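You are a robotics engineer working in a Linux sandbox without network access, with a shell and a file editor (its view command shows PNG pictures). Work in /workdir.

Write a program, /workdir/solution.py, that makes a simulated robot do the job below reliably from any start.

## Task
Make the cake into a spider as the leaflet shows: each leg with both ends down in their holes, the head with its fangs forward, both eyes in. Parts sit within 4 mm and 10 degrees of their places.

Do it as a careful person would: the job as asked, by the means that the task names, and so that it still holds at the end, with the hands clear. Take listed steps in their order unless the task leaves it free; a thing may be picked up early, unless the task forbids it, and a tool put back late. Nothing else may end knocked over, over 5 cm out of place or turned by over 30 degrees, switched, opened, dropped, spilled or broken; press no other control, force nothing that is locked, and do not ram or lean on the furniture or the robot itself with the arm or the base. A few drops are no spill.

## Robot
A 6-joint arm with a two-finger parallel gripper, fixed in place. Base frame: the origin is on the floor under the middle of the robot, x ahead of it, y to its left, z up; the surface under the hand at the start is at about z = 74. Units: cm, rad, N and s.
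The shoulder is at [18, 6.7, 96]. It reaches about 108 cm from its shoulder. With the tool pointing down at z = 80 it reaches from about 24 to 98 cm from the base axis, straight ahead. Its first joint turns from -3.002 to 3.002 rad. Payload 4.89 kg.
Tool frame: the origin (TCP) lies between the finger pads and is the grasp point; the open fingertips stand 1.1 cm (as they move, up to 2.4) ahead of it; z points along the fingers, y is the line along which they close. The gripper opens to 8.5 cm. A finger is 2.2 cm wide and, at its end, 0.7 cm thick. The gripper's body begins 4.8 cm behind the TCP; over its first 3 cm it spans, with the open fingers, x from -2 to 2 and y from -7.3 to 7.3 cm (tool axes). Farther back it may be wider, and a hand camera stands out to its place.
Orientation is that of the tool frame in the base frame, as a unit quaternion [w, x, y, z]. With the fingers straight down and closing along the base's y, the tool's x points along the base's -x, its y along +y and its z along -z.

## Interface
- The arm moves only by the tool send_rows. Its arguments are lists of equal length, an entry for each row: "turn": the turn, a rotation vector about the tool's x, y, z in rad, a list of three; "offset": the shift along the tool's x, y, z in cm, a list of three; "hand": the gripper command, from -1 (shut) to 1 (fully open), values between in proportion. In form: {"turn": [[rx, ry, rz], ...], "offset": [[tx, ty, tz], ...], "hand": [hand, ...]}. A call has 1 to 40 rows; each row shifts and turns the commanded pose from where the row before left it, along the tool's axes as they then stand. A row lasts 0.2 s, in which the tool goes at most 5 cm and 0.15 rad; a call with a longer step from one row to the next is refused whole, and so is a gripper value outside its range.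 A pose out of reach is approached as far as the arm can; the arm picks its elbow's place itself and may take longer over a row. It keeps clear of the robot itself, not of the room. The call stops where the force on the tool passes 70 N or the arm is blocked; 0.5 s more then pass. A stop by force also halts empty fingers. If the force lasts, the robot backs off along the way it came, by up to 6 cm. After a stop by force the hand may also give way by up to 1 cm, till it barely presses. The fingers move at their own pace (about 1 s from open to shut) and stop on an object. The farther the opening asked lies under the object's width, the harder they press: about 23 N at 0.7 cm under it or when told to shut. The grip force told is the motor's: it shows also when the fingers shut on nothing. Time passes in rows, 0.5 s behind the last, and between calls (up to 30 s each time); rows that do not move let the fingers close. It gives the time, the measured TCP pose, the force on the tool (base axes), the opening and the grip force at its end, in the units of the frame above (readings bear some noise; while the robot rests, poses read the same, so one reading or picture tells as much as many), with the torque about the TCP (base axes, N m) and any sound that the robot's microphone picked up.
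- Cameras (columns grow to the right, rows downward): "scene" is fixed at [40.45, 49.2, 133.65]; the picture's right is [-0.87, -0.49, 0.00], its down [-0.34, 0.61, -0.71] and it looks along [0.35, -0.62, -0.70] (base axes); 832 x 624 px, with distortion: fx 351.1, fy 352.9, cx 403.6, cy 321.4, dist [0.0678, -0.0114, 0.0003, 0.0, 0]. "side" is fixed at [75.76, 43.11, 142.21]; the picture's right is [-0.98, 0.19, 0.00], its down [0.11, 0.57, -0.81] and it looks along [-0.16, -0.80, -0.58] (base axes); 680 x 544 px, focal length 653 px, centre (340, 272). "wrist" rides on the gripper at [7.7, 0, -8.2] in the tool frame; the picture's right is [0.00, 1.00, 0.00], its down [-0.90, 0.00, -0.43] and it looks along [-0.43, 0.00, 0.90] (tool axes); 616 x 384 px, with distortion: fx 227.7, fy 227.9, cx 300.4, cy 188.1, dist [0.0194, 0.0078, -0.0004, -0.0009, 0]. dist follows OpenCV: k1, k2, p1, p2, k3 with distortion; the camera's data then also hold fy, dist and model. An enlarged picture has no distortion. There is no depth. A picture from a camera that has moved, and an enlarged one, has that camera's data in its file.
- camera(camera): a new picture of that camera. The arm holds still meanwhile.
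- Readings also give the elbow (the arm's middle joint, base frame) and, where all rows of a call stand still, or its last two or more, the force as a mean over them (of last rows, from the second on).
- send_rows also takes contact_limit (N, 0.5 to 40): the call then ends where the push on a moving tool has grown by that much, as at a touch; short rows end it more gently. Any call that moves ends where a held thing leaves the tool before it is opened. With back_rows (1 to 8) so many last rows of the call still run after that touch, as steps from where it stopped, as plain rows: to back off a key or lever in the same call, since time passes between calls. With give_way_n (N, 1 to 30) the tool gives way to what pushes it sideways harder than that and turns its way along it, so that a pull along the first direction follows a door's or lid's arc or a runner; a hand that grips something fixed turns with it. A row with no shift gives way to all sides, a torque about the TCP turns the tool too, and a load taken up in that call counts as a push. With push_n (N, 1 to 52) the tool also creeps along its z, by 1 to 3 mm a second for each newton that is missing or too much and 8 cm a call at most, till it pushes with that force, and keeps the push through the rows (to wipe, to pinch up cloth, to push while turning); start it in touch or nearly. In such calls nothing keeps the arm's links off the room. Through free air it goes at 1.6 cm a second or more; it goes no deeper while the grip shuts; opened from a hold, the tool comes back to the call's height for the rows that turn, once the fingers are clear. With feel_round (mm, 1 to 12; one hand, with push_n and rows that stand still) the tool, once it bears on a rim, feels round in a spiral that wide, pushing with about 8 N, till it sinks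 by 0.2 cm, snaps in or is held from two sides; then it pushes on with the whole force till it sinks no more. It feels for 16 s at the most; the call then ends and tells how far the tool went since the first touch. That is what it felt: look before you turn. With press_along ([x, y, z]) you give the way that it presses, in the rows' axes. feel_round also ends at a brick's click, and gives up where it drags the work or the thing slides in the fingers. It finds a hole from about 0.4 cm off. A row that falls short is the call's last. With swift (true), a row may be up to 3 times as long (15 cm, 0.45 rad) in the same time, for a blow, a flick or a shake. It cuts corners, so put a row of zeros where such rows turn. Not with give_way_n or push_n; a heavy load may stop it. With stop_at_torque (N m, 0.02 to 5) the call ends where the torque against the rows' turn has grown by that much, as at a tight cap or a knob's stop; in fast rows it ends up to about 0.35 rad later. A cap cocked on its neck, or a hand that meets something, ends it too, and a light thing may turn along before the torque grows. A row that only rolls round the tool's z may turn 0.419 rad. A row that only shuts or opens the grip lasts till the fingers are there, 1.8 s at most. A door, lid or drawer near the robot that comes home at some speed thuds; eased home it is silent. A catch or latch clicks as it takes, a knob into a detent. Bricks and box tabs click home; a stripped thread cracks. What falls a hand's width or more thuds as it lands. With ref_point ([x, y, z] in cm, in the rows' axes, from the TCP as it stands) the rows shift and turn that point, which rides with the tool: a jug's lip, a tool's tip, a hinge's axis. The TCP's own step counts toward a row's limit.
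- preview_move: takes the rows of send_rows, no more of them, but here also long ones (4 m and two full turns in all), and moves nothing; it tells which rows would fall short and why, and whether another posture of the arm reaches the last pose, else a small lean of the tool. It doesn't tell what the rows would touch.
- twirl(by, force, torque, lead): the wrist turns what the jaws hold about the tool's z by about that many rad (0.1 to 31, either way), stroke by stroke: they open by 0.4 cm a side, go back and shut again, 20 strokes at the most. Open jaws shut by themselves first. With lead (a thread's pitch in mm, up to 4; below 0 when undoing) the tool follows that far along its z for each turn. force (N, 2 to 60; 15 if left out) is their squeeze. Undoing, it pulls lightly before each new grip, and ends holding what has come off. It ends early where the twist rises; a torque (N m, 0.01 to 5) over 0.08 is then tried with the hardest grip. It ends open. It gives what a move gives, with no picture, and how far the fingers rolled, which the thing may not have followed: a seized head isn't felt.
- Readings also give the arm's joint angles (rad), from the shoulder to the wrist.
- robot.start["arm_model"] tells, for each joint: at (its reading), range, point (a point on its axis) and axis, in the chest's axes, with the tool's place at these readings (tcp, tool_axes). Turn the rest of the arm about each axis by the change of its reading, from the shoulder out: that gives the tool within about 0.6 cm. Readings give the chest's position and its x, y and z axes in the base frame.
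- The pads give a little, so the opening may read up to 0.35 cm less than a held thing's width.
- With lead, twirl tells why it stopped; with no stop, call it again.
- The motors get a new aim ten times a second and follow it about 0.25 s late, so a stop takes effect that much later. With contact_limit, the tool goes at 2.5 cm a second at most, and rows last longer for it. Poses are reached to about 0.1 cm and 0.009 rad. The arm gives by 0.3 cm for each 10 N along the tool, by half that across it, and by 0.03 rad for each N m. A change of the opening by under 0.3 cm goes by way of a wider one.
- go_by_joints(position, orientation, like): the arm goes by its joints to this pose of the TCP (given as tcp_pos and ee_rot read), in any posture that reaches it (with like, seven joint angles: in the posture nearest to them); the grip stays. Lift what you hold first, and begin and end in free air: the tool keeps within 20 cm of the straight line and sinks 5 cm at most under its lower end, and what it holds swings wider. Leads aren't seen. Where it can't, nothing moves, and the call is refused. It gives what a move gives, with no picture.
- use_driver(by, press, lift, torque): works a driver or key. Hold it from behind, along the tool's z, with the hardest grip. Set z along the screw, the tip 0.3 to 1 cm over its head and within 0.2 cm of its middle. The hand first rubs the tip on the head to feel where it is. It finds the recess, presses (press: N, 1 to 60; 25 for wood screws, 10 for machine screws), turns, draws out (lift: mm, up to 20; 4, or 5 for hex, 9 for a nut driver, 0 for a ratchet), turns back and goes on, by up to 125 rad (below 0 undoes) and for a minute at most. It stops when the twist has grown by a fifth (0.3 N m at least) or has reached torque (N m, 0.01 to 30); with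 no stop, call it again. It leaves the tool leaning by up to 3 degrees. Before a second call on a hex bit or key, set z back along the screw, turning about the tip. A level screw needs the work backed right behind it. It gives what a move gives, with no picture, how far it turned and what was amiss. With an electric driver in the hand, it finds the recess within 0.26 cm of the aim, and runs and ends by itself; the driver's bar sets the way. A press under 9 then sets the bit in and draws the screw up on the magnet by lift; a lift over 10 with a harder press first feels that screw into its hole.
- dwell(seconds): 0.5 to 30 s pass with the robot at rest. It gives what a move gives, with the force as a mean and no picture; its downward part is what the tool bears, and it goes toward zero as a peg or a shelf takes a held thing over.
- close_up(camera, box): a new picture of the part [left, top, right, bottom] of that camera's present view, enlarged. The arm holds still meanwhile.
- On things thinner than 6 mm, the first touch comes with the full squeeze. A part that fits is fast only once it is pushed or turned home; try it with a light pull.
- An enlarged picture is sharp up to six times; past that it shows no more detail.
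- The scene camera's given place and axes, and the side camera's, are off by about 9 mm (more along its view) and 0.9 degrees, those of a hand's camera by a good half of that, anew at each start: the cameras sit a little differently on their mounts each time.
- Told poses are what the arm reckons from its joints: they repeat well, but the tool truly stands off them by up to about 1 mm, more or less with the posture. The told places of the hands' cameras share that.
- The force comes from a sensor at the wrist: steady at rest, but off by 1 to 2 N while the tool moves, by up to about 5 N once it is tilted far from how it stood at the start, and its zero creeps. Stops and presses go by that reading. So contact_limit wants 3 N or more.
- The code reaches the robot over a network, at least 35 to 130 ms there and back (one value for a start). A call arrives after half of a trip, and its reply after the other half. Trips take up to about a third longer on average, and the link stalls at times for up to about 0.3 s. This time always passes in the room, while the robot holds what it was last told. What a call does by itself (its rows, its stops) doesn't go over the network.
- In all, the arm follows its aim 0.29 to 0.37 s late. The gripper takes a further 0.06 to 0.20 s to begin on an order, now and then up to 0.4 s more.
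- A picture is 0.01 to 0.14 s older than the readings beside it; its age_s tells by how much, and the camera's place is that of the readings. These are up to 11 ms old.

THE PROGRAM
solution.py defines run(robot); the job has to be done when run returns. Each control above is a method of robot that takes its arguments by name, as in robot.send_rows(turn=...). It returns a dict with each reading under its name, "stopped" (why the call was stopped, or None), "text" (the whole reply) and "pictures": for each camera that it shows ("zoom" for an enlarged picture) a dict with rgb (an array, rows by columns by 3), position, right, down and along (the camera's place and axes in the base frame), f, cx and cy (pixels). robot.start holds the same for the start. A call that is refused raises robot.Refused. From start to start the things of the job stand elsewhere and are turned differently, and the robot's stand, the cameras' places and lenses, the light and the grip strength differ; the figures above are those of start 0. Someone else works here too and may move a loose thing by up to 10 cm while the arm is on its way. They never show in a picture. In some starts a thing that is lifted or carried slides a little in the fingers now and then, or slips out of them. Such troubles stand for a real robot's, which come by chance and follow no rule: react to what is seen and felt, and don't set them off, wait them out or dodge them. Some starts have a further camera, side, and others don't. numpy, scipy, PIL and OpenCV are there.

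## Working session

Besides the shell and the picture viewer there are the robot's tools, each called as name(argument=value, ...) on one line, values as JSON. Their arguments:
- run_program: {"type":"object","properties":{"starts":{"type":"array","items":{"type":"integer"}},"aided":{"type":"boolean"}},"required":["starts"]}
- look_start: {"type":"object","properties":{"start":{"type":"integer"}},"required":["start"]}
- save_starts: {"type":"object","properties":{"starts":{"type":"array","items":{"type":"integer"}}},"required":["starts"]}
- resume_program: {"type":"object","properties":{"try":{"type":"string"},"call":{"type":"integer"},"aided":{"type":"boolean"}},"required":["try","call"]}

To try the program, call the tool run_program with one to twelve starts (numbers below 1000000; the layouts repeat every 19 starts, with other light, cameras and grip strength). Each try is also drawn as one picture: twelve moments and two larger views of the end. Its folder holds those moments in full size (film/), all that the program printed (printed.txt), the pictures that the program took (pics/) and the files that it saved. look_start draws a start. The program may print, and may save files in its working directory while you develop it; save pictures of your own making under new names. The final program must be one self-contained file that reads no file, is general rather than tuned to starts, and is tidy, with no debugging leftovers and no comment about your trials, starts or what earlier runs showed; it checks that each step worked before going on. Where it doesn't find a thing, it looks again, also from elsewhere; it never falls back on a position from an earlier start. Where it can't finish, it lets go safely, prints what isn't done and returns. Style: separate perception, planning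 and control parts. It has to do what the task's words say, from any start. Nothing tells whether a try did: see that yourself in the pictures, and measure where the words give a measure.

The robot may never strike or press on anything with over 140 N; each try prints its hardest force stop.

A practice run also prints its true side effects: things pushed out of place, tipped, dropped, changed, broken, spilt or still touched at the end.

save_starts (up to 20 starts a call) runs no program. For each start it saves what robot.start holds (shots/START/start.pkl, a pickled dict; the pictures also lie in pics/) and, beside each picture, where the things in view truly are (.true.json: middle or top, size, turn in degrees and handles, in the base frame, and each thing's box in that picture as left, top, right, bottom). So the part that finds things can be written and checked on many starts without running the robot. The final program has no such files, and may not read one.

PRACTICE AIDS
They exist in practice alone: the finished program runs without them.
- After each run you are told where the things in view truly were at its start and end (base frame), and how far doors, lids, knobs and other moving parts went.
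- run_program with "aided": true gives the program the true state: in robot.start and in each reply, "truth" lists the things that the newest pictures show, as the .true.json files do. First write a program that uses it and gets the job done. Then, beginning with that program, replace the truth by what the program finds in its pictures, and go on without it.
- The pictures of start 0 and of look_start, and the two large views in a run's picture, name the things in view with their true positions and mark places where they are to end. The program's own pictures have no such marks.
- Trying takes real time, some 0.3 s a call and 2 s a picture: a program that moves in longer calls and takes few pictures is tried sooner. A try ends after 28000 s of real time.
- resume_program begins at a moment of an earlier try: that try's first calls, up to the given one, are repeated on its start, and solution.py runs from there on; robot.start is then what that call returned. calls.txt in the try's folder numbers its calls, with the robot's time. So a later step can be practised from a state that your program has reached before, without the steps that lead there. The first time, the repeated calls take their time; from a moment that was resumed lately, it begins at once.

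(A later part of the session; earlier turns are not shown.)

```bash
cd /workdir && ls -la . src dev runs && wc -l src/*.py && cat src/00_geometry.py src/10_shapes.py
```

```text
.:
total 68
drwxr-xr-x  9 agent agent  4096 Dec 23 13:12 .
drwxr-xr-x 22 root  root   4096 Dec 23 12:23 ..
drwxr-xr-x  2 agent agent  4096 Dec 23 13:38 dev
drwxr-xr-x  2 agent agent  4096 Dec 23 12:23 pics
drwxr-xr-x 20 agent agent  4096 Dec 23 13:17 runs
drwxr-xr-x 21 agent agent  4096 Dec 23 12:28 shots
-rw-r--r--  1 agent agent 30160 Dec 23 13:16 solution.py
drwxr-xr-x  2 agent agent  4096 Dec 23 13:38 src
drwxr-xr-x  3 agent agent  4096 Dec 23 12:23 start0
drwxr-xr-x  2 agent agent  4096 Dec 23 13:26 tmp

dev:
total 64
drwxr-xr-x 2 agent agent 4096 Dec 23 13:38 .
drwxr-xr-x 9 agent agent 4096 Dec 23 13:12 ..
-rw-r--r-- 1 agent agent 1074 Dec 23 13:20 d_board.py
-rw-r--r-- 1 agent agent 3373 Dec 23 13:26 d_head.py
-rw-r--r-- 1 agent agent 1618 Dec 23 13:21 d_leg.py
-rw-r--r-- 1 agent agent 2242 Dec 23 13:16 gather.py
-rw-r--r-- 1 agent agent 4255 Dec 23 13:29 lib.py
-rw-r--r-- 1 agent agent  583 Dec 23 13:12 t_board.py
-rw-r--r-- 1 agent agent  866 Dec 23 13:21 t_cal.py
-rw-r--r-- 1 agent agent 1101 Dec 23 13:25 t_find.py
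-rw-r--r-- 1 agent agent  420 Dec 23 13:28 t_leg.py
-rw-r--r-- 1 agent agent 1335 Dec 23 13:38 t_plan.py
-rw-r--r-- 1 agent agent 1156 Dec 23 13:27 t_rec.py
-rw-r--r-- 1 agent agent  662 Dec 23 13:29 t_stand.py
-rw-r--r-- 1 agent agent  995 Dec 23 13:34 t_sur.py

runs:
total 80
drwxr-xr-x 20 agent agent 4096 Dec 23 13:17 .
drwxr-xr-x  9 agent agent 4096 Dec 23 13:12 ..
drwxr-xr-x  4 agent agent 4096 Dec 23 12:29 002_start0
drwxr-xr-x  4 agent agent 4096 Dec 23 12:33 003_start0
drwxr-xr-x  4 agent agent 4096 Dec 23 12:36 004_start3
drwxr-xr-x  4 agent agent 4096 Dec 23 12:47 005_start3
drwxr-xr-x  4 agent agent 4096 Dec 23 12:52 006_start2
drwxr-xr-x  4 agent agent 4096 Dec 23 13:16 007_start0
drwxr-xr-x  4 agent agent 4096 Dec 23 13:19 008_start10
drwxr-xr-x  4 agent agent 4096 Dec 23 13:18 008_start11
drwxr-xr-x  4 agent agent 4096 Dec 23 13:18 008_start13
drwxr-xr-x  4 agent agent 4096 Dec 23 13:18 008_start14
drwxr-xr-x  4 agent agent 4096 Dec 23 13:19 008_start16
drwxr-xr-x  4 agent agent 4096 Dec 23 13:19 008_start17
drwxr-xr-x  4 agent agent 4096 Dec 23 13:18 008_start18
drwxr-xr-x  4 agent agent 4096 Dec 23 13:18 008_start3
drwxr-xr-x  4 agent agent 4096 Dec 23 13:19 008_start4
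drwxr-xr-x  4 agent agent 4096 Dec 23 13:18 008_start5
drwxr-xr-x  4 agent agent 4096 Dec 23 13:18 008_start7
drwxr-xr-x  4 agent agent 4096 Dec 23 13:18 008_start9

src:
total 72
drwxr-xr-x 2 agent agent  4096 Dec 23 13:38 .
drwxr-xr-x 9 agent agent  4096 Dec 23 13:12 ..
-rw-r--r-- 1 agent agent  4887 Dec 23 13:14 00_geometry.py
-rw-r--r-- 1 agent agent 10307 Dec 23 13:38 10_shapes.py
-rw-r--r-- 1 agent agent  9435 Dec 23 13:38 20_view.py
-rw-r--r-- 1 agent agent  6336 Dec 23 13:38 30_find.py
-rw-r--r-- 1 agent agent  4928 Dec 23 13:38 35_scene.py
-rw-r--r-- 1 agent agent  3818 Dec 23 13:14 40_kinematics.py
-rw-r--r-- 1 agent agent  6004 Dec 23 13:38 45_plan.py
-rw-r--r-- 1 agent agent  3246 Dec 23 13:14 60_control.py
  150 src/00_geometry.py
  223 src/10_shapes.py
  191 src/20_view.py
  115 src/30_find.py
   97 src/35_scene.py
   76 src/40_kinematics.py
  111 src/45_plan.py
   69 src/60_control.py
 1032 total
"""Makes the cake into the spider of the leaflet: eight legs, a head, two eyes.

Lengths are in cm, angles in rad, forces in N. The parts of this file are
geometry, the shapes of the things, perception, planning, control and the job.
"""
from collections import namedtuple
from itertools import combinations, product

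import cv2
import numpy as np
from scipy.ndimage import gaussian_filter1d
from scipy.spatial.transform import Rotation

# =============================================================================
# Geometry
# =============================================================================

X, Y, Z = np.eye(3)


def norm(v):
    return np.linalg.norm(v, axis=-1)


def unit(v):
    return v / np.maximum(norm(v), 1e-9)[..., None]


def turn(rotation_vector):
    return cv2.Rodrigues(np.array(rotation_vector, float))[0]


def turn_vector(matrix):
    return cv2.Rodrigues(np.array(matrix, float))[0].ravel()


def bearing(angle):
    """Level unit vector(s) with this heading."""
    return np.stack([np.cos(angle), np.sin(angle), np.zeros_like(angle)], axis=-1)


def axes_round(z, x=(0.31, 0.93, 0.17)):
    """Rotation matrix with this z axis and its x axis as near as can be to x."""
    z = unit(np.asarray(z, float))
    y = unit(np.cross(z, x))
    return np.column_stack([np.cross(y, z), y, z])


def angle_between(a, b):
    return np.arccos(np.clip(np.dot(unit(a), unit(b)), -1, 1))


class Pose:
    """A position p and a rotation R. `a @ b` chains poses or maps points."""

    def __init__(self, p=(0, 0, 0), R=np.eye(3)):
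        self.p = np.array(p, float)
        self.R = np.array(R, float)

    @staticmethod
    def upright(p, heading):
        return Pose(p, turn(heading * Z))

    def __matmul__(self, other):
        if isinstance(other, Pose):
            return Pose(self @ other.p, self.R @ other.R)
        return np.asarray(other, float) @ self.R.T + self.p

    def inverse(self):
        return Pose(-self.p @ self.R, self.R.T)

    def shifted(self, shift):
        return Pose(self.p + shift, self.R)

    def nudged(self, step):
        """The pose after a shift and a turn (six numbers) in its own axes."""
        return self @ Pose(step[:3], turn(step[3:]))

    def step_to(self, other):
        """The six numbers that nudge this pose onto the other."""
        change = self.inverse() @ other
        return np.concatenate([change.p, turn_vector(change.R)])

    @property
    def heading(self):
        return np.arctan2(self.R[1, 0], self.R[0, 0])

    @property
    def tilt(self):
        return angle_between(self.R[:, 2], Z)


# A box of these half sizes, grown by `radius` sideways and by `fillet` all round.
Solid = namedtuple("Solid", "pose half radius fillet", defaults=(0.0, 0.0))


def box(low, high):
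    low, high = np.array(low, float), np.array(high, float)
    return Solid(Pose((low + high) / 2), np.abs(high - low) / 2)


def cylinder(radius, bottom, top):
    return Solid(Pose((bottom + top) / 2 * Z), (top - bottom) / 2 * Z, radius)


def ball(centre, radius):
    return Solid(Pose(centre), np.zeros(3), 0.0, radius)


def rod(a, b, radius):
    return Solid(Pose((a + b) / 2, axes_round(b - a)), norm(b - a) / 2 * Z, 0.0, radius)


def moved(pose, solids):
    return [solid._replace(pose=pose @ solid.pose) for solid in solids]


class Space:
    """Tells how far points are from a set of solids."""

    def __init__(self, solids):
        solids = list(solids) or [ball(-1e4 * Z, 0.0)]
        self.axes = np.hstack([s.pose.R for s in solids])
        self.origins = np.hstack([s.pose.p @ s.pose.R for s in solids])
        self.half = np.array([s.half for s in solids])
        self.radius = np.array([s.radius for s in solids])
        self.fillet = np.array([s.fillet for s in solids])

    def distance(self, points):
        local = (points @ self.axes - self.origins).reshape(len(points), len(self.half), 3)
        out = np.abs(local) - self.half
        across = np.hypot(np.maximum(out[..., 0], 0), np.maximum(out[..., 1], 0))
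        across += np.minimum(np.maximum(out[..., 0], out[..., 1]), 0) - self.radius
        apart = np.hypot(np.maximum(across, 0), np.maximum(out[..., 2], 0))
        return (apart + np.minimum(np.maximum(across, out[..., 2]), 0) - self.fillet).min(axis=1)

    def hides(self, points, eye):
        """Which of the points lie behind a solid, seen from the eye."""
        ways, ranges = unit(eye - points), norm(eye - points)
        gone = np.full(len(points), 0.5)
        hidden = np.zeros(len(points), bool)
        for _ in range(20):
            going = np.flatnonzero(~hidden & (gone < np.minimum(ranges, 20)))
            if not len(going):
                break
            free = self.distance(points[going] + gone[going, None] * ways[going])
            hidden[going] = free < 0
            gone[going] += np.maximum(free, 0.3)
        return hidden


# =============================================================================
# Shapes: what the things measure, and how they look to a camera at `eye`
# =============================================================================

TABLE_HEIGHT = 74.0

# Edge points with outward normals, the colour that falls off along the normals,
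# and the widest search in which the edge is not mistaken for a neighbour.
Edge = namedtuple("Edge", "points normals colour reach", defaults=(np.inf,))

# A small spot of some colour, seen from the side that it faces (0: from all sides).
Mark = namedtuple("Mark", "point facing colour")


def spaced(count):
    return (np.arange(count) + 0.5) / count


def crease(points, tangents, outward, eye):
    normals = unit(np.cross(points - eye, tangents))
    return points, normals * np.sign(np.sum(normals * outward, axis=1))[:, None]


def rim(centre, radius, count, eye):
    """A level circle."""
    outward = bearing(2 * np.pi * spaced(count))
    return crease(centre + radius * outward, np.cross(Z, outward), outward, eye)


def oblong(centre, half_x, half_y, corner, gap, eye):
    """The straight stretches of a level rectangle, a point every `gap`."""
    points, outward = [], []
    for out, near, far in ((X, half_x, half_y), (-X, half_x, half_y),
                           (Y, half_y, half_x), (-Y, half_y, half_x)):
        steps = (2 * spaced(int(2 * (far - corner) / gap) + 1) - 1) * (far - corner)
        points += [centre + near * out + step * np.cross(Z, out) for step in steps]
        outward += [out] * len(steps)
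    return crease(np.array(points), np.cross(Z, outward), np.array(outward), eye)


def far_side(points, normals, eye):
    """Those points of a solid's top edge that stand out against the background."""
    keep = np.sum((normals * (eye - points))[:, :2], axis=1) < 0
    return points[keep], normals[keep]


def rod_sides(a, b, radius, count, eye):
    along = unit(b - a)
    toward = eye - a - along * np.dot(eye - a, along)
    sine = min(radius / norm(toward), 1.0)
    side = np.sqrt(1 - sine ** 2) * np.cross(along, unit(toward))
    normals = np.repeat([sine * unit(toward) + side, sine * unit(toward) - side], count, axis=0)
    return a + np.tile(spaced(count), 2)[:, None] * (b - a) + radius * normals, normals


def ball_outline(centre, radius, count, eye):
    sine = radius / norm(eye - centre)
    normals = np.sqrt(1 - sine ** 2) * bearing(2 * np.pi * spaced(count)) + sine * Z
    normals = normals @ axes_round(eye - centre).T
    return centre + radius * normals, normals


def lathe_outline(profile, count, eye):
    """The outline of a convex body turned about z from (radius, height) pairs."""
    body = np.vstack([r * bearing(2 * np.pi * spaced(72)) + z * Z for r, z in profile])
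    axes = axes_round(-eye)
    seen = (body - eye) @ axes
    flat = seen / seen[:, 2:]
    hull = cv2.convexHull(np.float32(100 * flat[:, :2]), returnPoints=False).ravel()
    corners = body[np.append(hull, hull[0])]
    lengths = np.append(0, np.cumsum(norm(np.diff(flat[np.append(hull, hull[0])], axis=0))))
    at = spaced(count) * lengths[-1]
    points = np.column_stack([np.interp(at, lengths, column) for column in corners.T])
    tangents = np.diff(corners, axis=0)[np.searchsorted(lengths, at) - 1]
    return crease(points, tangents, points - unit(eye) * (points @ unit(eye))[:, None], eye)


class BoardShape:
    """The cake on its board. Origin: the middle of the cake's top; x points forward."""
    name = "cake board"
    height = 6.2
    slab_middle = np.array([-1.2, 0.0, -4.5])
    slab_half = (10.92, 14.93)
    slot = np.array([4.0, 0.0, 0.0])
    hip_radius = 5.3
    leg_headings = {"short leg": np.radians([114, 86, -114, -86]),
                    "long leg": np.radians([142, 58, -142, -58])}
    solids = [cylinder(6.5, -4.4, 0.0), ball((-2.2, 0, -0.5), 3.1),
              Solid(Pose((-1.2, 0, -5.4)), np.array([8.0, 12.0, 0.8]), 3.0)]

    def edges(self, eye):
        slab = oblong(self.slab_middle, *self.slab_half, 3.0, 1.0, eye)
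        edges = [Edge(*far_side(*slab, eye), "orange"),
                 Edge(*far_side(*rim(-0.12 * Z, 6.54, 80, eye), eye), "dark"),
                 Edge(*oblong(self.slot - 0.09 * Z, 0.46, 0.74, 0.15, 0.2, eye), "dark", 0.3)]
        for leg in (SHORT_LEG, LONG_LEG):
            for out in bearing(self.leg_headings[leg.name]):
                hip, foot = self.hip_radius * out, (self.hip_radius + leg.span) * out
                edges += [Edge(*rim(hip - 0.09 * Z, 0.51, 10, eye), "dark", 0.3),
                          Edge(*rim(foot - 4.6 * Z, 0.49, 10, eye), "dull", 0.5)]
        return edges


class LegShape:
    """An arch from hip to foot. Origin: the knee ball; x points to the foot's side."""
    radius = 0.83
    thickness = 0.415

    def __init__(self, name, colour, span, knee_out, knee_up):
        self.name, self.colour, self.span = name, colour, span
        self.hip = np.array([-knee_out, 0.0, -knee_up])
        self.elbow = self.hip + 1.37 * Z
        self.ankle = self.hip + span * X - 0.7 * Z
        self.foot = self.hip + span * X - 5.4 * Z
        self.tips = np.array([self.hip - 1.1 * Z, self.foot])
        self.bones = [(self.tips[0] + 0.4 * Z, self.elbow), (self.elbow, 0 * Z),
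                      (0 * Z, self.ankle), (self.ankle, self.foot + 0.4 * Z)]
        self.solids = [ball(0 * Z, self.radius), *(rod(a, b, self.thickness) for a, b in self.bones),
                       *moved(Pose(self.hip), [cylinder(0.78, 0.0, 0.4)])]
        self.marks = [Mark(a + share * (b - a), 0 * Z, "dark") for a, b in self.bones
                      for share in spaced(int(norm(b - a))) if norm(a + share * (b - a)) > 1.2]

    def edges(self, eye):
        def sides(a, b, skip_a, skip_b, count):
            way = unit(b - a)
            return Edge(*rod_sides(a + skip_a * way, b - skip_b * way, self.thickness, count, eye), "dark")
        return [Edge(*ball_outline(0 * Z, self.radius, 28, eye), self.colour),
                sides(self.elbow, 0 * Z, 0.3, 1.0, 10),
                sides(0 * Z, self.ankle, 1.0, 0.2, 14),
                sides(self.ankle, self.foot, 0.2, 0.3, 10), self.toe(eye)]

    def toe(self, eye):
        """The end of the foot, on the side toward the camera."""
        way = eye - self.foot
        outward = bearing(np.arctan2(way[1], way[0]) + np.linspace(-0.6, 0.6, 8))
        points = self.foot + 0.15 * Z + 0.4 * outward
        return Edge(*crease(points, np.cross(Z, outward), outward - Z, eye), "black")


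class HeadShape:
    """A disc on a flat peg. Origin: the middle of the disc; x points to the fangs."""
    name, colour, radius = "head", "dark", 2.47
    top, bottom = 1.1, -1.2
    profile = [(1.75, -1.2), (2.465, -0.73), (2.465, 0.95), (2.42, 1.1)]
    sockets = np.array([[0.2, 1.15, 1.1], [0.2, -1.15, 1.1]])
    fangs = 2.52 * bearing(np.array([0.25, -0.25])) + 0.1 * Z
    tips = np.array([[0.0, 0.0, -2.7]])
    solids = [cylinder(2.46, -0.73, 1.05), cylinder(1.7, -1.2, 0), box((-0.4, -0.65, -2.7), (0.4, 0.65, 0))]
    marks = [*(Mark(socket, Z, "dark") for socket in sockets),
             *(Mark(fang, unit(fang), "white") for fang in fangs), Mark(-2.2 * Z, -Z, "white")]

    def edges(self, eye):
        edges = [Edge(*lathe_outline(self.profile, 60, eye), "dark")]
        for socket in self.sockets:
            if unit(eye - socket)[2] > 0.45:
                edges.append(Edge(*rim(socket - 0.04 * Z, 0.355, 14, eye), "black", 0.3))
        for fang in self.fangs:
            if unit(eye - fang) @ unit(fang) > 0.1:
                outward = np.repeat([np.cross(Z, unit(fang)), np.cross(unit(fang), Z)], 4, axis=0)
                slopes = Z + 0.28 * outward
                points = fang + 0.235 * outward + np.tile([-0.4, -0.2, 0.0, 0.2], 2)[:, None] * slopes
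                edges.append(Edge(*crease(points, slopes, outward, eye), "white", 0.3))
        return edges


class EyeShape:
    """A bead on a thin peg. Origin: the middle of the bead; z points to the pupil."""
    name, colour, radius = "eye", "white", 0.95
    top, bottom = 0.92, -0.92
    profile = [(0.63, -0.75), (0.95, -0.44), (0.95, 0.4), (0.85, 0.63), (0.6, 0.88)]
    tips = np.array([[0.0, 0.0, -2.1]])
    solids = [Solid(Pose(), 0.28 * Z, 0.42, 0.5), cylinder(0.3, -2.1, 0)]
    marks = [Mark(0.92 * Z, Z, "dark"), Mark(-1.5 * Z, -0.3 * Z, "white")]

    def edges(self, eye):
        edges = [Edge(*lathe_outline(self.profile, 36, eye), "white"),
                 Edge(*rod_sides(-1.8 * Z, -1.0 * Z, 0.3, 5, eye), "white", 0.5)]
        if unit(eye)[2] > 0.5:
            edges.append(Edge(*rim(0.92 * Z, 0.5, 20, eye), "dark", 0.5))
        return edges


class StandShape:
    """The wooden topper stand. Origin: the middle of its top."""
    name, height, half = "topper stand", 2.3, (3.0, 7.5)
    solids = [Solid(Pose(-1.15 * Z), np.array([2.0, 6.5, 1.15]), 1.0)]

    def edges(self, eye):
        return [Edge(*far_side(*oblong(0 * Z, *self.half, 1.0, 0.4, eye), eye), "wood")]


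class BlockShape:
    """One leg's stretch of a drying block. Origin: its hip hole; x points to the foot hole."""
    name = "drying block"
    solids = [box((-1.6, -2.4, -6.2), (1.6, 2.4, 0.0)), box((1.6, -2.4, -6.2), (9.0, 2.4, -4.4)),
              box((9.0, -2.4, -6.2), (9.6, 2.4, -5.3))]


BOARD, HEAD, EYE, STAND, BLOCK = BoardShape(), HeadShape(), EyeShape(), StandShape(), BlockShape()
SHORT_LEG = LegShape("short leg", "purple", 5.7, 3.17, 3.52)
LONG_LEG = LegShape("long leg", "green", 7.3, 4.05, 4.62)


def fingertip(opening):
    """How far the fingertips stand ahead of the TCP."""
    return np.sqrt(5.75 ** 2 - (opening / 2 - 0.55) ** 2) - 3.3


def finger_boxes(opening):
    """The fingers and their linkage, in the tool frame."""
    tip, half = fingertip(opening), opening / 2
    span = max(half + 3.2, 6.4)
    boxes = [box((-2, -span, -9.5), (2, span, tip - 6))]
    for near, far, thick, wide in ((0, 0.6, 0.9, 1.1), (0.6, 3.6, 1.45, 1.1), (3.6, 6, 3.2, 1.95)):
        boxes += [box((-wide, side * half, tip - far), (wide, side * (half + thick), tip - near))
                  for side in (1, -1)]
    return boxes


HAND_BOXES = [box((-3.8, -3.8, -20), (3.8, 3.8, -6.5)), box((3.8, -1.4, -11.5), (10, 1.4, -7.4)),
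              box((-6, -1.5, -13), (-3.8, 1.5, -7.5))]
```

```bash
cd /workdir && cat src/20_view.py
```

```text
# =============================================================================
# Perception: pictures, and fitting shapes to them
# =============================================================================

# Colours as weights of red, green and blue.
COLOURS = {"dark": (-1, 0, 0), "black": (-0.7, -0.7, -0.7), "white": (0, 0, 1), "orange": (1, 0, -1), "dull": (-1, 0, 1),
           "green": (-0.5, 1, -0.5), "purple": (0.2, -1, 0.8), "wood": (0, 1, 0)}


class Thing:
    """A shape at a pose. `squash` is how the fingers deform it, in its own axes."""

    def __init__(self, shape, pose, squash=np.eye(3)):
        self.shape, self.pose, self.squash = shape, pose, squash

    @property
    def solids(self):
        return moved(self.pose, self.shape.solids)


class Mount:
    """How a camera truly sits, against where it is said to be."""

    def __init__(self):
        self.error = Pose()


class View:
    """A picture without distortion, with its camera's pose and the fingers masked."""

    def __init__(self, picture, mount, tool=None, opening=None):
        self.rgb, self.mount = picture["rgb"], mount
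        self.size = np.array(self.rgb.shape[1::-1])
        self.focal = np.array([picture["f"], picture.get("fy", picture["f"])])
        self.centre = np.array([picture["cx"], picture["cy"]]) - 0.5
        axes = np.column_stack([picture[key] for key in ("right", "down", "along")])
        self.told = Pose(picture["position"], turn(turn_vector(axes)))
        self.layers = {}
        self.clear = np.ones(self.rgb.shape[:2], np.uint8)
        if "dist" in picture:
            lens = np.array([[self.focal[0], 0, self.centre[0]], [0, self.focal[1], self.centre[1]], Z])
            self.rgb = cv2.undistort(self.rgb, lens, np.array(picture["dist"]))
            self.clear = cv2.undistort(255 * self.clear, lens, np.array(picture["dist"])) // 255
        if tool is not None:
            for part in moved(tool, finger_boxes(opening)):
                corners = self.project(part.pose @ (np.array(list(product((-1, 1), repeat=3))) * part.half))
                cv2.fillConvexPoly(self.clear, cv2.convexHull(np.int32(corners)), 0)

    @property
    def pose(self):
        return self.told @ self.mount.error

    def project(self, points):
        seen = self.pose.inverse() @ points
        return seen[..., :2] / np.maximum(seen[..., 2:], 0.1) * self.focal + self.centre

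    def ray(self, pixel):
        return unit(self.pose.R @ np.append((pixel - self.centre) / self.focal, 1))

    def scale(self, point):
        """Pixels per cm at this point."""
        return self.focal[0] / max((self.pose.inverse() @ point)[2], 0.1)

    def layer(self, colour):
        if colour not in self.layers:
            self.layers[colour] = cv2.GaussianBlur(self.rgb @ np.float32(COLOURS[colour]), (0, 0), 0.8)
        return self.layers[colour]

    def shows(self, points):
        return look_up(self.clear, self.project(points)) > 0


def look_up(image, pixels):
    """The image's values at these pixel positions, 0 outside it."""
    grid = np.float32(pixels).reshape(-1, pixels.shape[-2] if pixels.ndim > 2 else 1, 2)
    return cv2.remap(image, grid, None, cv2.INTER_LINEAR).reshape(pixels.shape[:-1] + image.shape[2:])


def edge_offsets(view, edge, reach):
    """How far along its normal each point has the picture's edge; nan where it has none."""
    start = view.project(edge.points)
    stride = (view.project(edge.points + 0.01 * edge.normals) - start) / 0.01
    step = max(0.6 / norm(stride).mean(), reach / 14)
    count = max(int(reach / step), 3)
    shifts = np.arange(-count - 3, count + 4) * step
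    pixels = np.clip(start[:, None] + shifts[:, None] * stride[:, None], 0, view.size - 1)
    falls = -4 * gaussian_filter1d(look_up(view.layer(edge.colour), pixels), 1.3, axis=1, order=1)
    falls[look_up(view.clear, pixels) == 0] = 0
    before, here, after = falls[:, 2:-4], falls[:, 3:-3], falls[:, 4:-2]
    nearness = np.exp(-np.linspace(-1, 1, 2 * count + 1) ** 2)
    strength = np.where((here >= before) & (here > after) & (here > 4), here * nearness, 0)
    best = np.arange(len(start)), strength.argmax(axis=1)
    bend = np.minimum(before[best] - 2 * here[best] + after[best], -1e-6)
    offsets = shifts[best[1] + 3] + 0.5 * step * (before[best] - after[best]) / bend
    return np.where(strength[best] > 0, offsets, np.nan)


def measure_edges(thing, view, reach, blockers):
    """Points, normals and offsets of those edges of the thing that the view should show."""
    unsquash = np.linalg.inv(thing.squash)
    eye = unsquash @ (thing.pose.inverse() @ view.pose.p)
    edges = [edge for edge in thing.shape.edges(eye) if reach <= edge.reach]
    points, normals = np.vstack([e.points for e in edges]), np.vstack([e.normals for e in edges])
    colours = np.concatenate([[e.colour] * len(e.points) for e in edges])
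    shown = ~Space(thing.shape.solids).hides(points + 0.1 * normals, eye)
    points, normals = thing.pose @ (points @ thing.squash), unit(normals @ unsquash) @ thing.pose.R.T
    shown &= view.shows(points)
    shown[shown] = ~Space(blockers).hides((points + 0.1 * normals)[shown], view.pose.p)
    offsets = np.full(len(points), np.nan)
    for colour in set(colours[shown]):
        group = shown & (colours == colour)
        offsets[group] = edge_offsets(view, Edge(points[group], normals[group], colour), reach)
    return points[shown], normals[shown], offsets[shown]


def leverage(pose, points, normals):
    """How far each of the six nudges of a pose moves the points along their normals."""
    return np.hstack([normals @ pose.R, np.cross(points - pose.p, normals) @ pose.R])


def fit(thing, views, spread, reaches, blockers=(), mount_spread=None):
    """Moves the thing till its edges lie on those of the pictures.

    `spread` says how far the six numbers of its pose may be off, `reaches` how far
    each round searches. With `mount_spread`, the camera's mount is corrected too.
    Gives the share of the edge points that were found where they belong.
    """
    mount, guess = views[0].mount, thing.pose
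    stiffness = np.concatenate([spread, [1e-6] * 6 if mount_spread is None else mount_spread]) ** -2.0
    for reach in reaches:
        rows, offsets = [], []
        for view in views:
            points, normals, found = measure_edges(thing, view, reach, blockers)
            rows.append(np.hstack([leverage(thing.pose, points, normals), -leverage(view.pose, points, normals)]))
            offsets.append(found)
        rows, offsets = np.vstack(rows), np.concatenate(offsets)
        expected, found = len(offsets), ~np.isnan(offsets)
        rows, offsets = rows[found], offsets[found]
        astray = np.concatenate([guess.step_to(thing.pose), np.zeros(6)])
        step = np.zeros(12)
        for width in reach * np.array([0.6, 0.4, 0.3, 0.2, 0.2, 0.2]):
            weights = 1 / (1 + ((rows @ step - offsets) / width) ** 2) / max(reach / 3, 0.08) ** 2
            step = np.linalg.solve((rows.T * weights) @ rows + np.diag(stiffness),
                                   (rows.T * weights) @ offsets - stiffness * astray)
        thing.pose = thing.pose.nudged(step[:6])
        mount.error = mount.error.nudged(step[6:])
    tolerance = 0.05 + 0.6 / np.mean([view.scale(thing.pose.p) for view in views])
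    return np.sum(np.abs(rows @ step - offsets) < tolerance) / max(expected, 20)


def level(shift, heading):
    """The spread of a thing that stands upright at a known height."""
    return np.array([shift, shift, 0.02, 0.001, 0.001, heading])


def from_above(view, image, middle, half, cell):
    """The image as it falls on a level square round `middle`; rows run along y."""
    steps = np.arange(-half, half + cell / 2, cell)
    grid = middle + steps[None, :, None] * X + steps[:, None, None] * Y
    return look_up(image * view.clear, view.project(grid)), grid


def match_oblong(chart, grid, half_x, half_y, margin):
    """Pose and score of the rectangle that best has high values inside and low ones round it."""
    cell = grid[0, 1, 0] - grid[0, 0, 0]
    steps = cell * np.arange(-(count := int((np.hypot(half_x, half_y) + margin) / cell)), count + 1)
    plane = steps[None, :, None] * X + steps[:, None, None] * Y
    best = (None, -np.inf)
    for heading in np.pi * spaced(45):
        out = (np.abs(plane @ turn(heading * Z))[..., :2] - (half_x, half_y)).max(axis=-1)
        inside, around = out < 0, (out >= 0) & (out < margin)
        stencil = np.float32(inside / inside.sum() - around / around.sum())
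        scores = cv2.filter2D(chart, -1, stencil, borderType=cv2.BORDER_CONSTANT)
        if scores.max() > best[1]:
            best = (Pose.upright(grid[np.unravel_index(scores.argmax(), scores.shape)], heading), scores.max())
    return best


def spot_board(view, middle):
    """The board's rough pose, facing the robot, and how well the orange slab matches."""
    red, _, blue = np.float32(view.rgb).transpose(2, 0, 1)
    orange = np.clip(((red - blue) / (red + blue + 30) - 0.45) / 0.12, -1, 1)
    orange[red < 70] = 0
    slab_height = TABLE_HEIGHT + BOARD.height + BOARD.slab_middle[2]
    chart, grid = from_above(view, orange, np.append(middle[:2], slab_height), 60, 0.6)
    slab, score = match_oblong(chart, grid, *BOARD.slab_half, 2.5)
    if slab.R[:, 0] @ slab.p > 0:
        slab = slab @ Pose.upright(0 * Z, np.pi)
    return slab @ Pose(-BOARD.slab_middle), score
```

```bash
cd /workdir && cat src/30_find.py src/35_scene.py
```

```text
def tint(view, colour):
    """An image, in ratios of brightness, in which things of this colour stand out."""
    red, green, blue = np.log(np.float32(view.rgb) + 10).transpose(2, 0, 1)
    if colour == "green":
        return np.maximum(green - np.maximum(red, blue), 0.05)
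    if colour == "purple":
        return np.maximum(np.minimum(blue, red + 0.5) - green, 0.15)
    return np.minimum(green, blue) if colour == "white" else -red


def disc(diameter):
    return cv2.getStructuringElement(cv2.MORPH_ELLIPSE, (int(diameter) | 1,) * 2)


def round_spots(view, shape, near):
    """Rays to round spots with the shape's colour and size, each with its roundness."""
    shrink = min(1.0, 10 / (shape.radius * view.scale(near)))
    radius = shrink * shape.radius * view.scale(near)
    image = cv2.resize(tint(view, shape.colour), None, fx=shrink, fy=shrink, interpolation=cv2.INTER_AREA)
    image = cv2.morphologyEx(image, cv2.MORPH_CLOSE, disc((1.3 if shape is EYE else 0.3) * radius))
    image = cv2.morphologyEx(image, cv2.MORPH_OPEN, disc(0.8 * radius))
    slopes = np.gradient(cv2.GaussianBlur(image, (0, 0), 0.15 * radius))
    softening = np.hypot(*slopes) + 0.25 / radius
    offsets = np.mgrid[-16:17, -16:17] + 1e-6
    ring = np.exp(-((np.hypot(*offsets) / radius - 1.05) / 0.25) ** 2)
    roundness = -sum(cv2.filter2D(slope / softening, -1, offset / np.hypot(*offsets) * ring / ring.sum())
                     for slope, offset in zip(slopes, offsets))
    roundness *= np.clip((image - np.median(image)) / (0.25 if isinstance(shape, LegShape) else 0.55), 0, 1)
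    peaks = np.argwhere((roundness == cv2.dilate(roundness, disc(2 * radius))) & (roundness > 0.35))
    pixels = (peaks[:, ::-1] + 0.5) / shrink - 0.5
    return [(view.ray(pixel), roundness[tuple(peak)]) for peak, pixel in zip(peaks, pixels)
            if view.clear[int(pixel[1]), int(pixel[0])]]


def crossing(origins, rays):
    """The point nearest to all rays, and its distance from each."""
    across = np.eye(3) - rays[:, :, None] * rays[:, None, :]
    point = np.linalg.solve(across.sum(axis=0) + 1e-9 * np.eye(3), np.einsum("nij,nj->i", across, origins))
    return point, norm(np.cross(point - origins, rays))


def sightings(shape, views, targets):
    """Places over the table where several views agree on a spot like the shape, best first."""
    spots = [(index, *spot) for index, (view, near) in enumerate(zip(views, targets))
             for spot in round_spots(view, shape, near)]
    if not spots:
        return []
    sources, rays, roundness = (np.array(column) for column in zip(*spots))
    origins = np.array([views[index].pose.p for index in sources])
    slack = 0.35 + 0.15 * shape.radius
    groups = []
    for pair in map(list, combinations(range(len(spots)), 2)):
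        if sources[pair[0]] != sources[pair[1]] and angle_between(*rays[pair]) > 0.12:
            point, misses = crossing(origins[pair], rays[pair])
            if misses.max() < slack and 0 < point[2] - TABLE_HEIGHT < 12.5:
                members = np.flatnonzero(norm(np.cross(point - origins, rays)) < 1.5 * slack)
                groups.append((np.sum(roundness[members] - 0.3), members))
    found, used = [], set()
    for score, members in sorted(groups, key=lambda group: -group[0]):
        if used.isdisjoint(members):
            used.update(members)
            found.append((crossing(origins[members], rays[members])[0], score))
    return found


def mark_scores(shape, centre, rotations, views):
    """How well the shape's marks meet small spots of their colour, for each rotation."""
    scores = np.zeros(len(rotations))
    for view, mark in product(views, shape.marks):
        key = (mark.colour, "spots")
        if key not in view.layers:
            scale = view.scale(centre)
            spots = cv2.morphologyEx(cv2.GaussianBlur(tint(view, mark.colour), (0, 0), 1.0),
                                     cv2.MORPH_TOPHAT, disc(1.5 * scale))
            view.layers[key] = (cv2.GaussianBlur(np.minimum(spots, 1.2), (0, 0), 0.2 * scale) - 0.15) * view.clear
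        facing = rotations @ mark.facing @ unit(view.pose.p - centre) + 1 - norm(mark.facing)
        scores += np.clip(3 * facing, 0, 1) * look_up(view.layers[key], view.project(centre + rotations @ mark.point))
    lowest = centre[2] + (rotations[:, 2] @ shape.tips.T).min(axis=1)
    return scores - 10 * np.maximum(TABLE_HEIGHT - 0.3 - lowest, 0)


def recognise(shape, centre, views, blockers=()):
    """The pose, turned any way, in which the shape best fits the views; and how well."""
    chance = np.random.default_rng(0)
    turns = Rotation.from_quat(chance.normal(size=(12000, 4)))
    for wobble in (0.08, 0.03, 0.0):
        order = np.argsort(-mark_scores(shape, centre, turns.as_matrix(), views))
        turns = turns[np.repeat(order[:300], 10 if wobble else 1)]
        turns = Rotation.from_rotvec(chance.normal(0, wobble, (len(turns), 3))) * turns
    fits = []
    while len(turns) and len(fits) < 3:
        thing = Thing(shape, Pose(centre, turns[0].as_matrix()))
        fits.append((fit(thing, views, [0.5] * 3 + [0.3] * 3, (0.6, 0.4, 0.3, 0.2, 0.15), blockers), thing))
        points = turns.as_matrix() @ np.transpose([mark.point for mark in shape.marks])
        turns = turns[np.linalg.norm(points - points[0], axis=1).max(axis=1) > 0.8]
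    quality, thing = max(fits, key=lambda pair: pair[0])
    return thing, quality


def spot_stand(views, middle, others):
    """The topper stand near `middle`, or None: a pale oblong that is none of the other solids."""
    total, count = 0, 0
    for view in views:
        red, green, blue = np.log(np.float32(view.rgb) + 10).transpose(2, 0, 1)
        warm = red - blue > 0.25
        pale = np.clip(green - np.median(green[warm]), 0, 0.4) / 0.4 * warm * (red - green < 0.45)
        chart, grid = from_above(view, pale, np.append(middle[:2], TABLE_HEIGHT + STAND.height), 36, 0.3)
        total, count = total + chart, count + view.shows(grid)
    chart = total / np.maximum(count, 1)
    chart[Space(others).distance(grid.reshape(-1, 3)).reshape(chart.shape) < 0.8] = 0
    pose, score = match_oblong(np.float32(chart), grid, *STAND.half, 1.2)
    stand = Thing(STAND, pose)
    return stand if score > 0.3 and fit(stand, views, level(1.0, 0.1), (1.0, 0.5, 0.3), others) > 0.5 else None


# A place for a part: its pose is given in the frame of the thing that carries it.
Seat = namedtuple("Seat", "label shape carrier pose")


def leaflet_seats():
    """The places of all parts, in the order of the leaflet."""
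    seats = []
    for leg in (SHORT_LEG, LONG_LEG):
        for heading in BOARD.leg_headings[leg.name]:
            side = "left" if heading > 0 else "right"
            end = "front" if abs(heading) < np.pi / 2 else "rear"
            pose = Pose.upright(0 * Z, heading) @ Pose(BOARD.hip_radius * X - leg.hip)
            seats.append(Seat(f"{end} {side} {leg.name}", leg, "board", pose))
    seats.append(Seat("head", HEAD, "board", Pose(BOARD.slot - HEAD.bottom * Z)))
    for side, socket in zip(("left", "right"), HEAD.sockets):
        seats.append(Seat(f"{side} eye", EYE, "head", Pose(socket - EYE.bottom * Z)))
    return seats


def misfit(shape, pose, place):
    """Distance and angle between a part and its place; an eye may spin freely."""
    step = place.step_to(pose)
    return norm(step[:3]), angle_between(pose.R[:, 2], place.R[:, 2]) if shape is EYE else norm(step[3:])


class Scene:
    """What is known to be on the table."""

    def __init__(self, board):
        self.board = board
        self.seats = leaflet_seats()
        self.fitted = {}
        self.loose = []
        self.blocks = []
        self.stand = None
        self.table_height = board.pose.p[2] - BOARD.height
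        self.station = board.pose @ Pose(-BOARD.height * Z)
        leaflet = Solid(Pose((-26.0, -4.0, 13.0), turn(-0.63 * Y)), np.array([1.0, 28.0, 18.0]))
        self.leaflet = moved(self.station, [leaflet, box((-60, -32, 0), (-25, 24, 14))])

    def carrier(self, seat):
        return self.board if seat.carrier == "board" else self.fitted[seat.carrier]

    def place(self, seat):
        return self.carrier(seat).pose @ seat.pose

    def open_seats(self, shape=None):
        return [seat for seat in self.seats if seat.label not in self.fitted and shape in (None, seat.shape)]

    def move_board(self, pose):
        """Sets the board's pose, and takes along what is fitted to it."""
        change = pose @ self.board.pose.inverse()
        for thing in (self.board, *self.fitted.values()):
            thing.pose = change @ thing.pose

    def solids(self, *without):
        things = (self.board, self.stand, *self.fitted.values(), *self.loose, *self.blocks)
        return [solid for thing in things if thing is not None and thing not in without for solid in thing.solids]

    def room(self, point, *without):
        """Everything near this point that the hand must keep off."""
        near = [solid for solid in self.solids(*without) if norm(solid.pose.p - point) < 26 + norm(solid.half)]
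        return Space([*near, *self.leaflet, box((-300, -300, 0), (300, 300, self.table_height))])

    def may_hold_part(self, point):
        """False inside the cake, on the leaflet and at a part that is already fitted."""
        return (Space(self.board.solids + self.leaflet).distance(point[None])[0] > 0.3
                and (self.station.inverse() @ point)[0] > -26
                and all(norm(point - part.pose.p) > 1.2 * part.shape.radius for part in self.fitted.values()))

    def note_block(self, leg):
        """Remembers the stretch of drying block under a leg that stands in one."""
        height = leg.pose.p[2] + leg.shape.hip[2] - self.table_height
        if leg.pose.tilt < 0.1 and abs(height - BOARD.height) < 0.5 and norm(leg.pose.p - self.board.pose.p) > 15:
            pose = Pose.upright(leg.pose @ leg.shape.hip, leg.pose.heading)
            self.blocks = [block for block in self.blocks if norm(block.pose.p - pose.p) > 3]
            self.blocks.append(Thing(BLOCK, pose))

    def take_stock(self, views, targets, ignored):
        """Finds the loose parts, the drying blocks and the stand in views of the whole table."""
        self.loose = []
        for shape in (SHORT_LEG, LONG_LEG, HEAD, EYE):
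            wanted, ranked = len(self.open_seats(shape)), []
            places = [(point, score) for point, score in sightings(shape, views, targets)
                      if self.may_hold_part(point) and all(norm(point - other) > 2 for other in ignored)]
            for point, score in places[:wanted + 8 if wanted else 0]:
                showing = [view for view in views if view.shows(point[None])[0]] or views
                part, quality = recognise(shape, point, showing, self.solids(self.stand))
                ranked.append((quality + 0.5 * min(score, 1.0), part))
            ranked.sort(key=lambda pair: -pair[0])
            self.loose += [part for rank, part in ranked[:wanted] if rank > 0.65]
            for part in self.loose:
                if part.shape is shape and isinstance(shape, LegShape):
                    self.note_block(part)
        self.stand = spot_stand(views, self.station @ (25 * Y), self.solids(self.stand))
```

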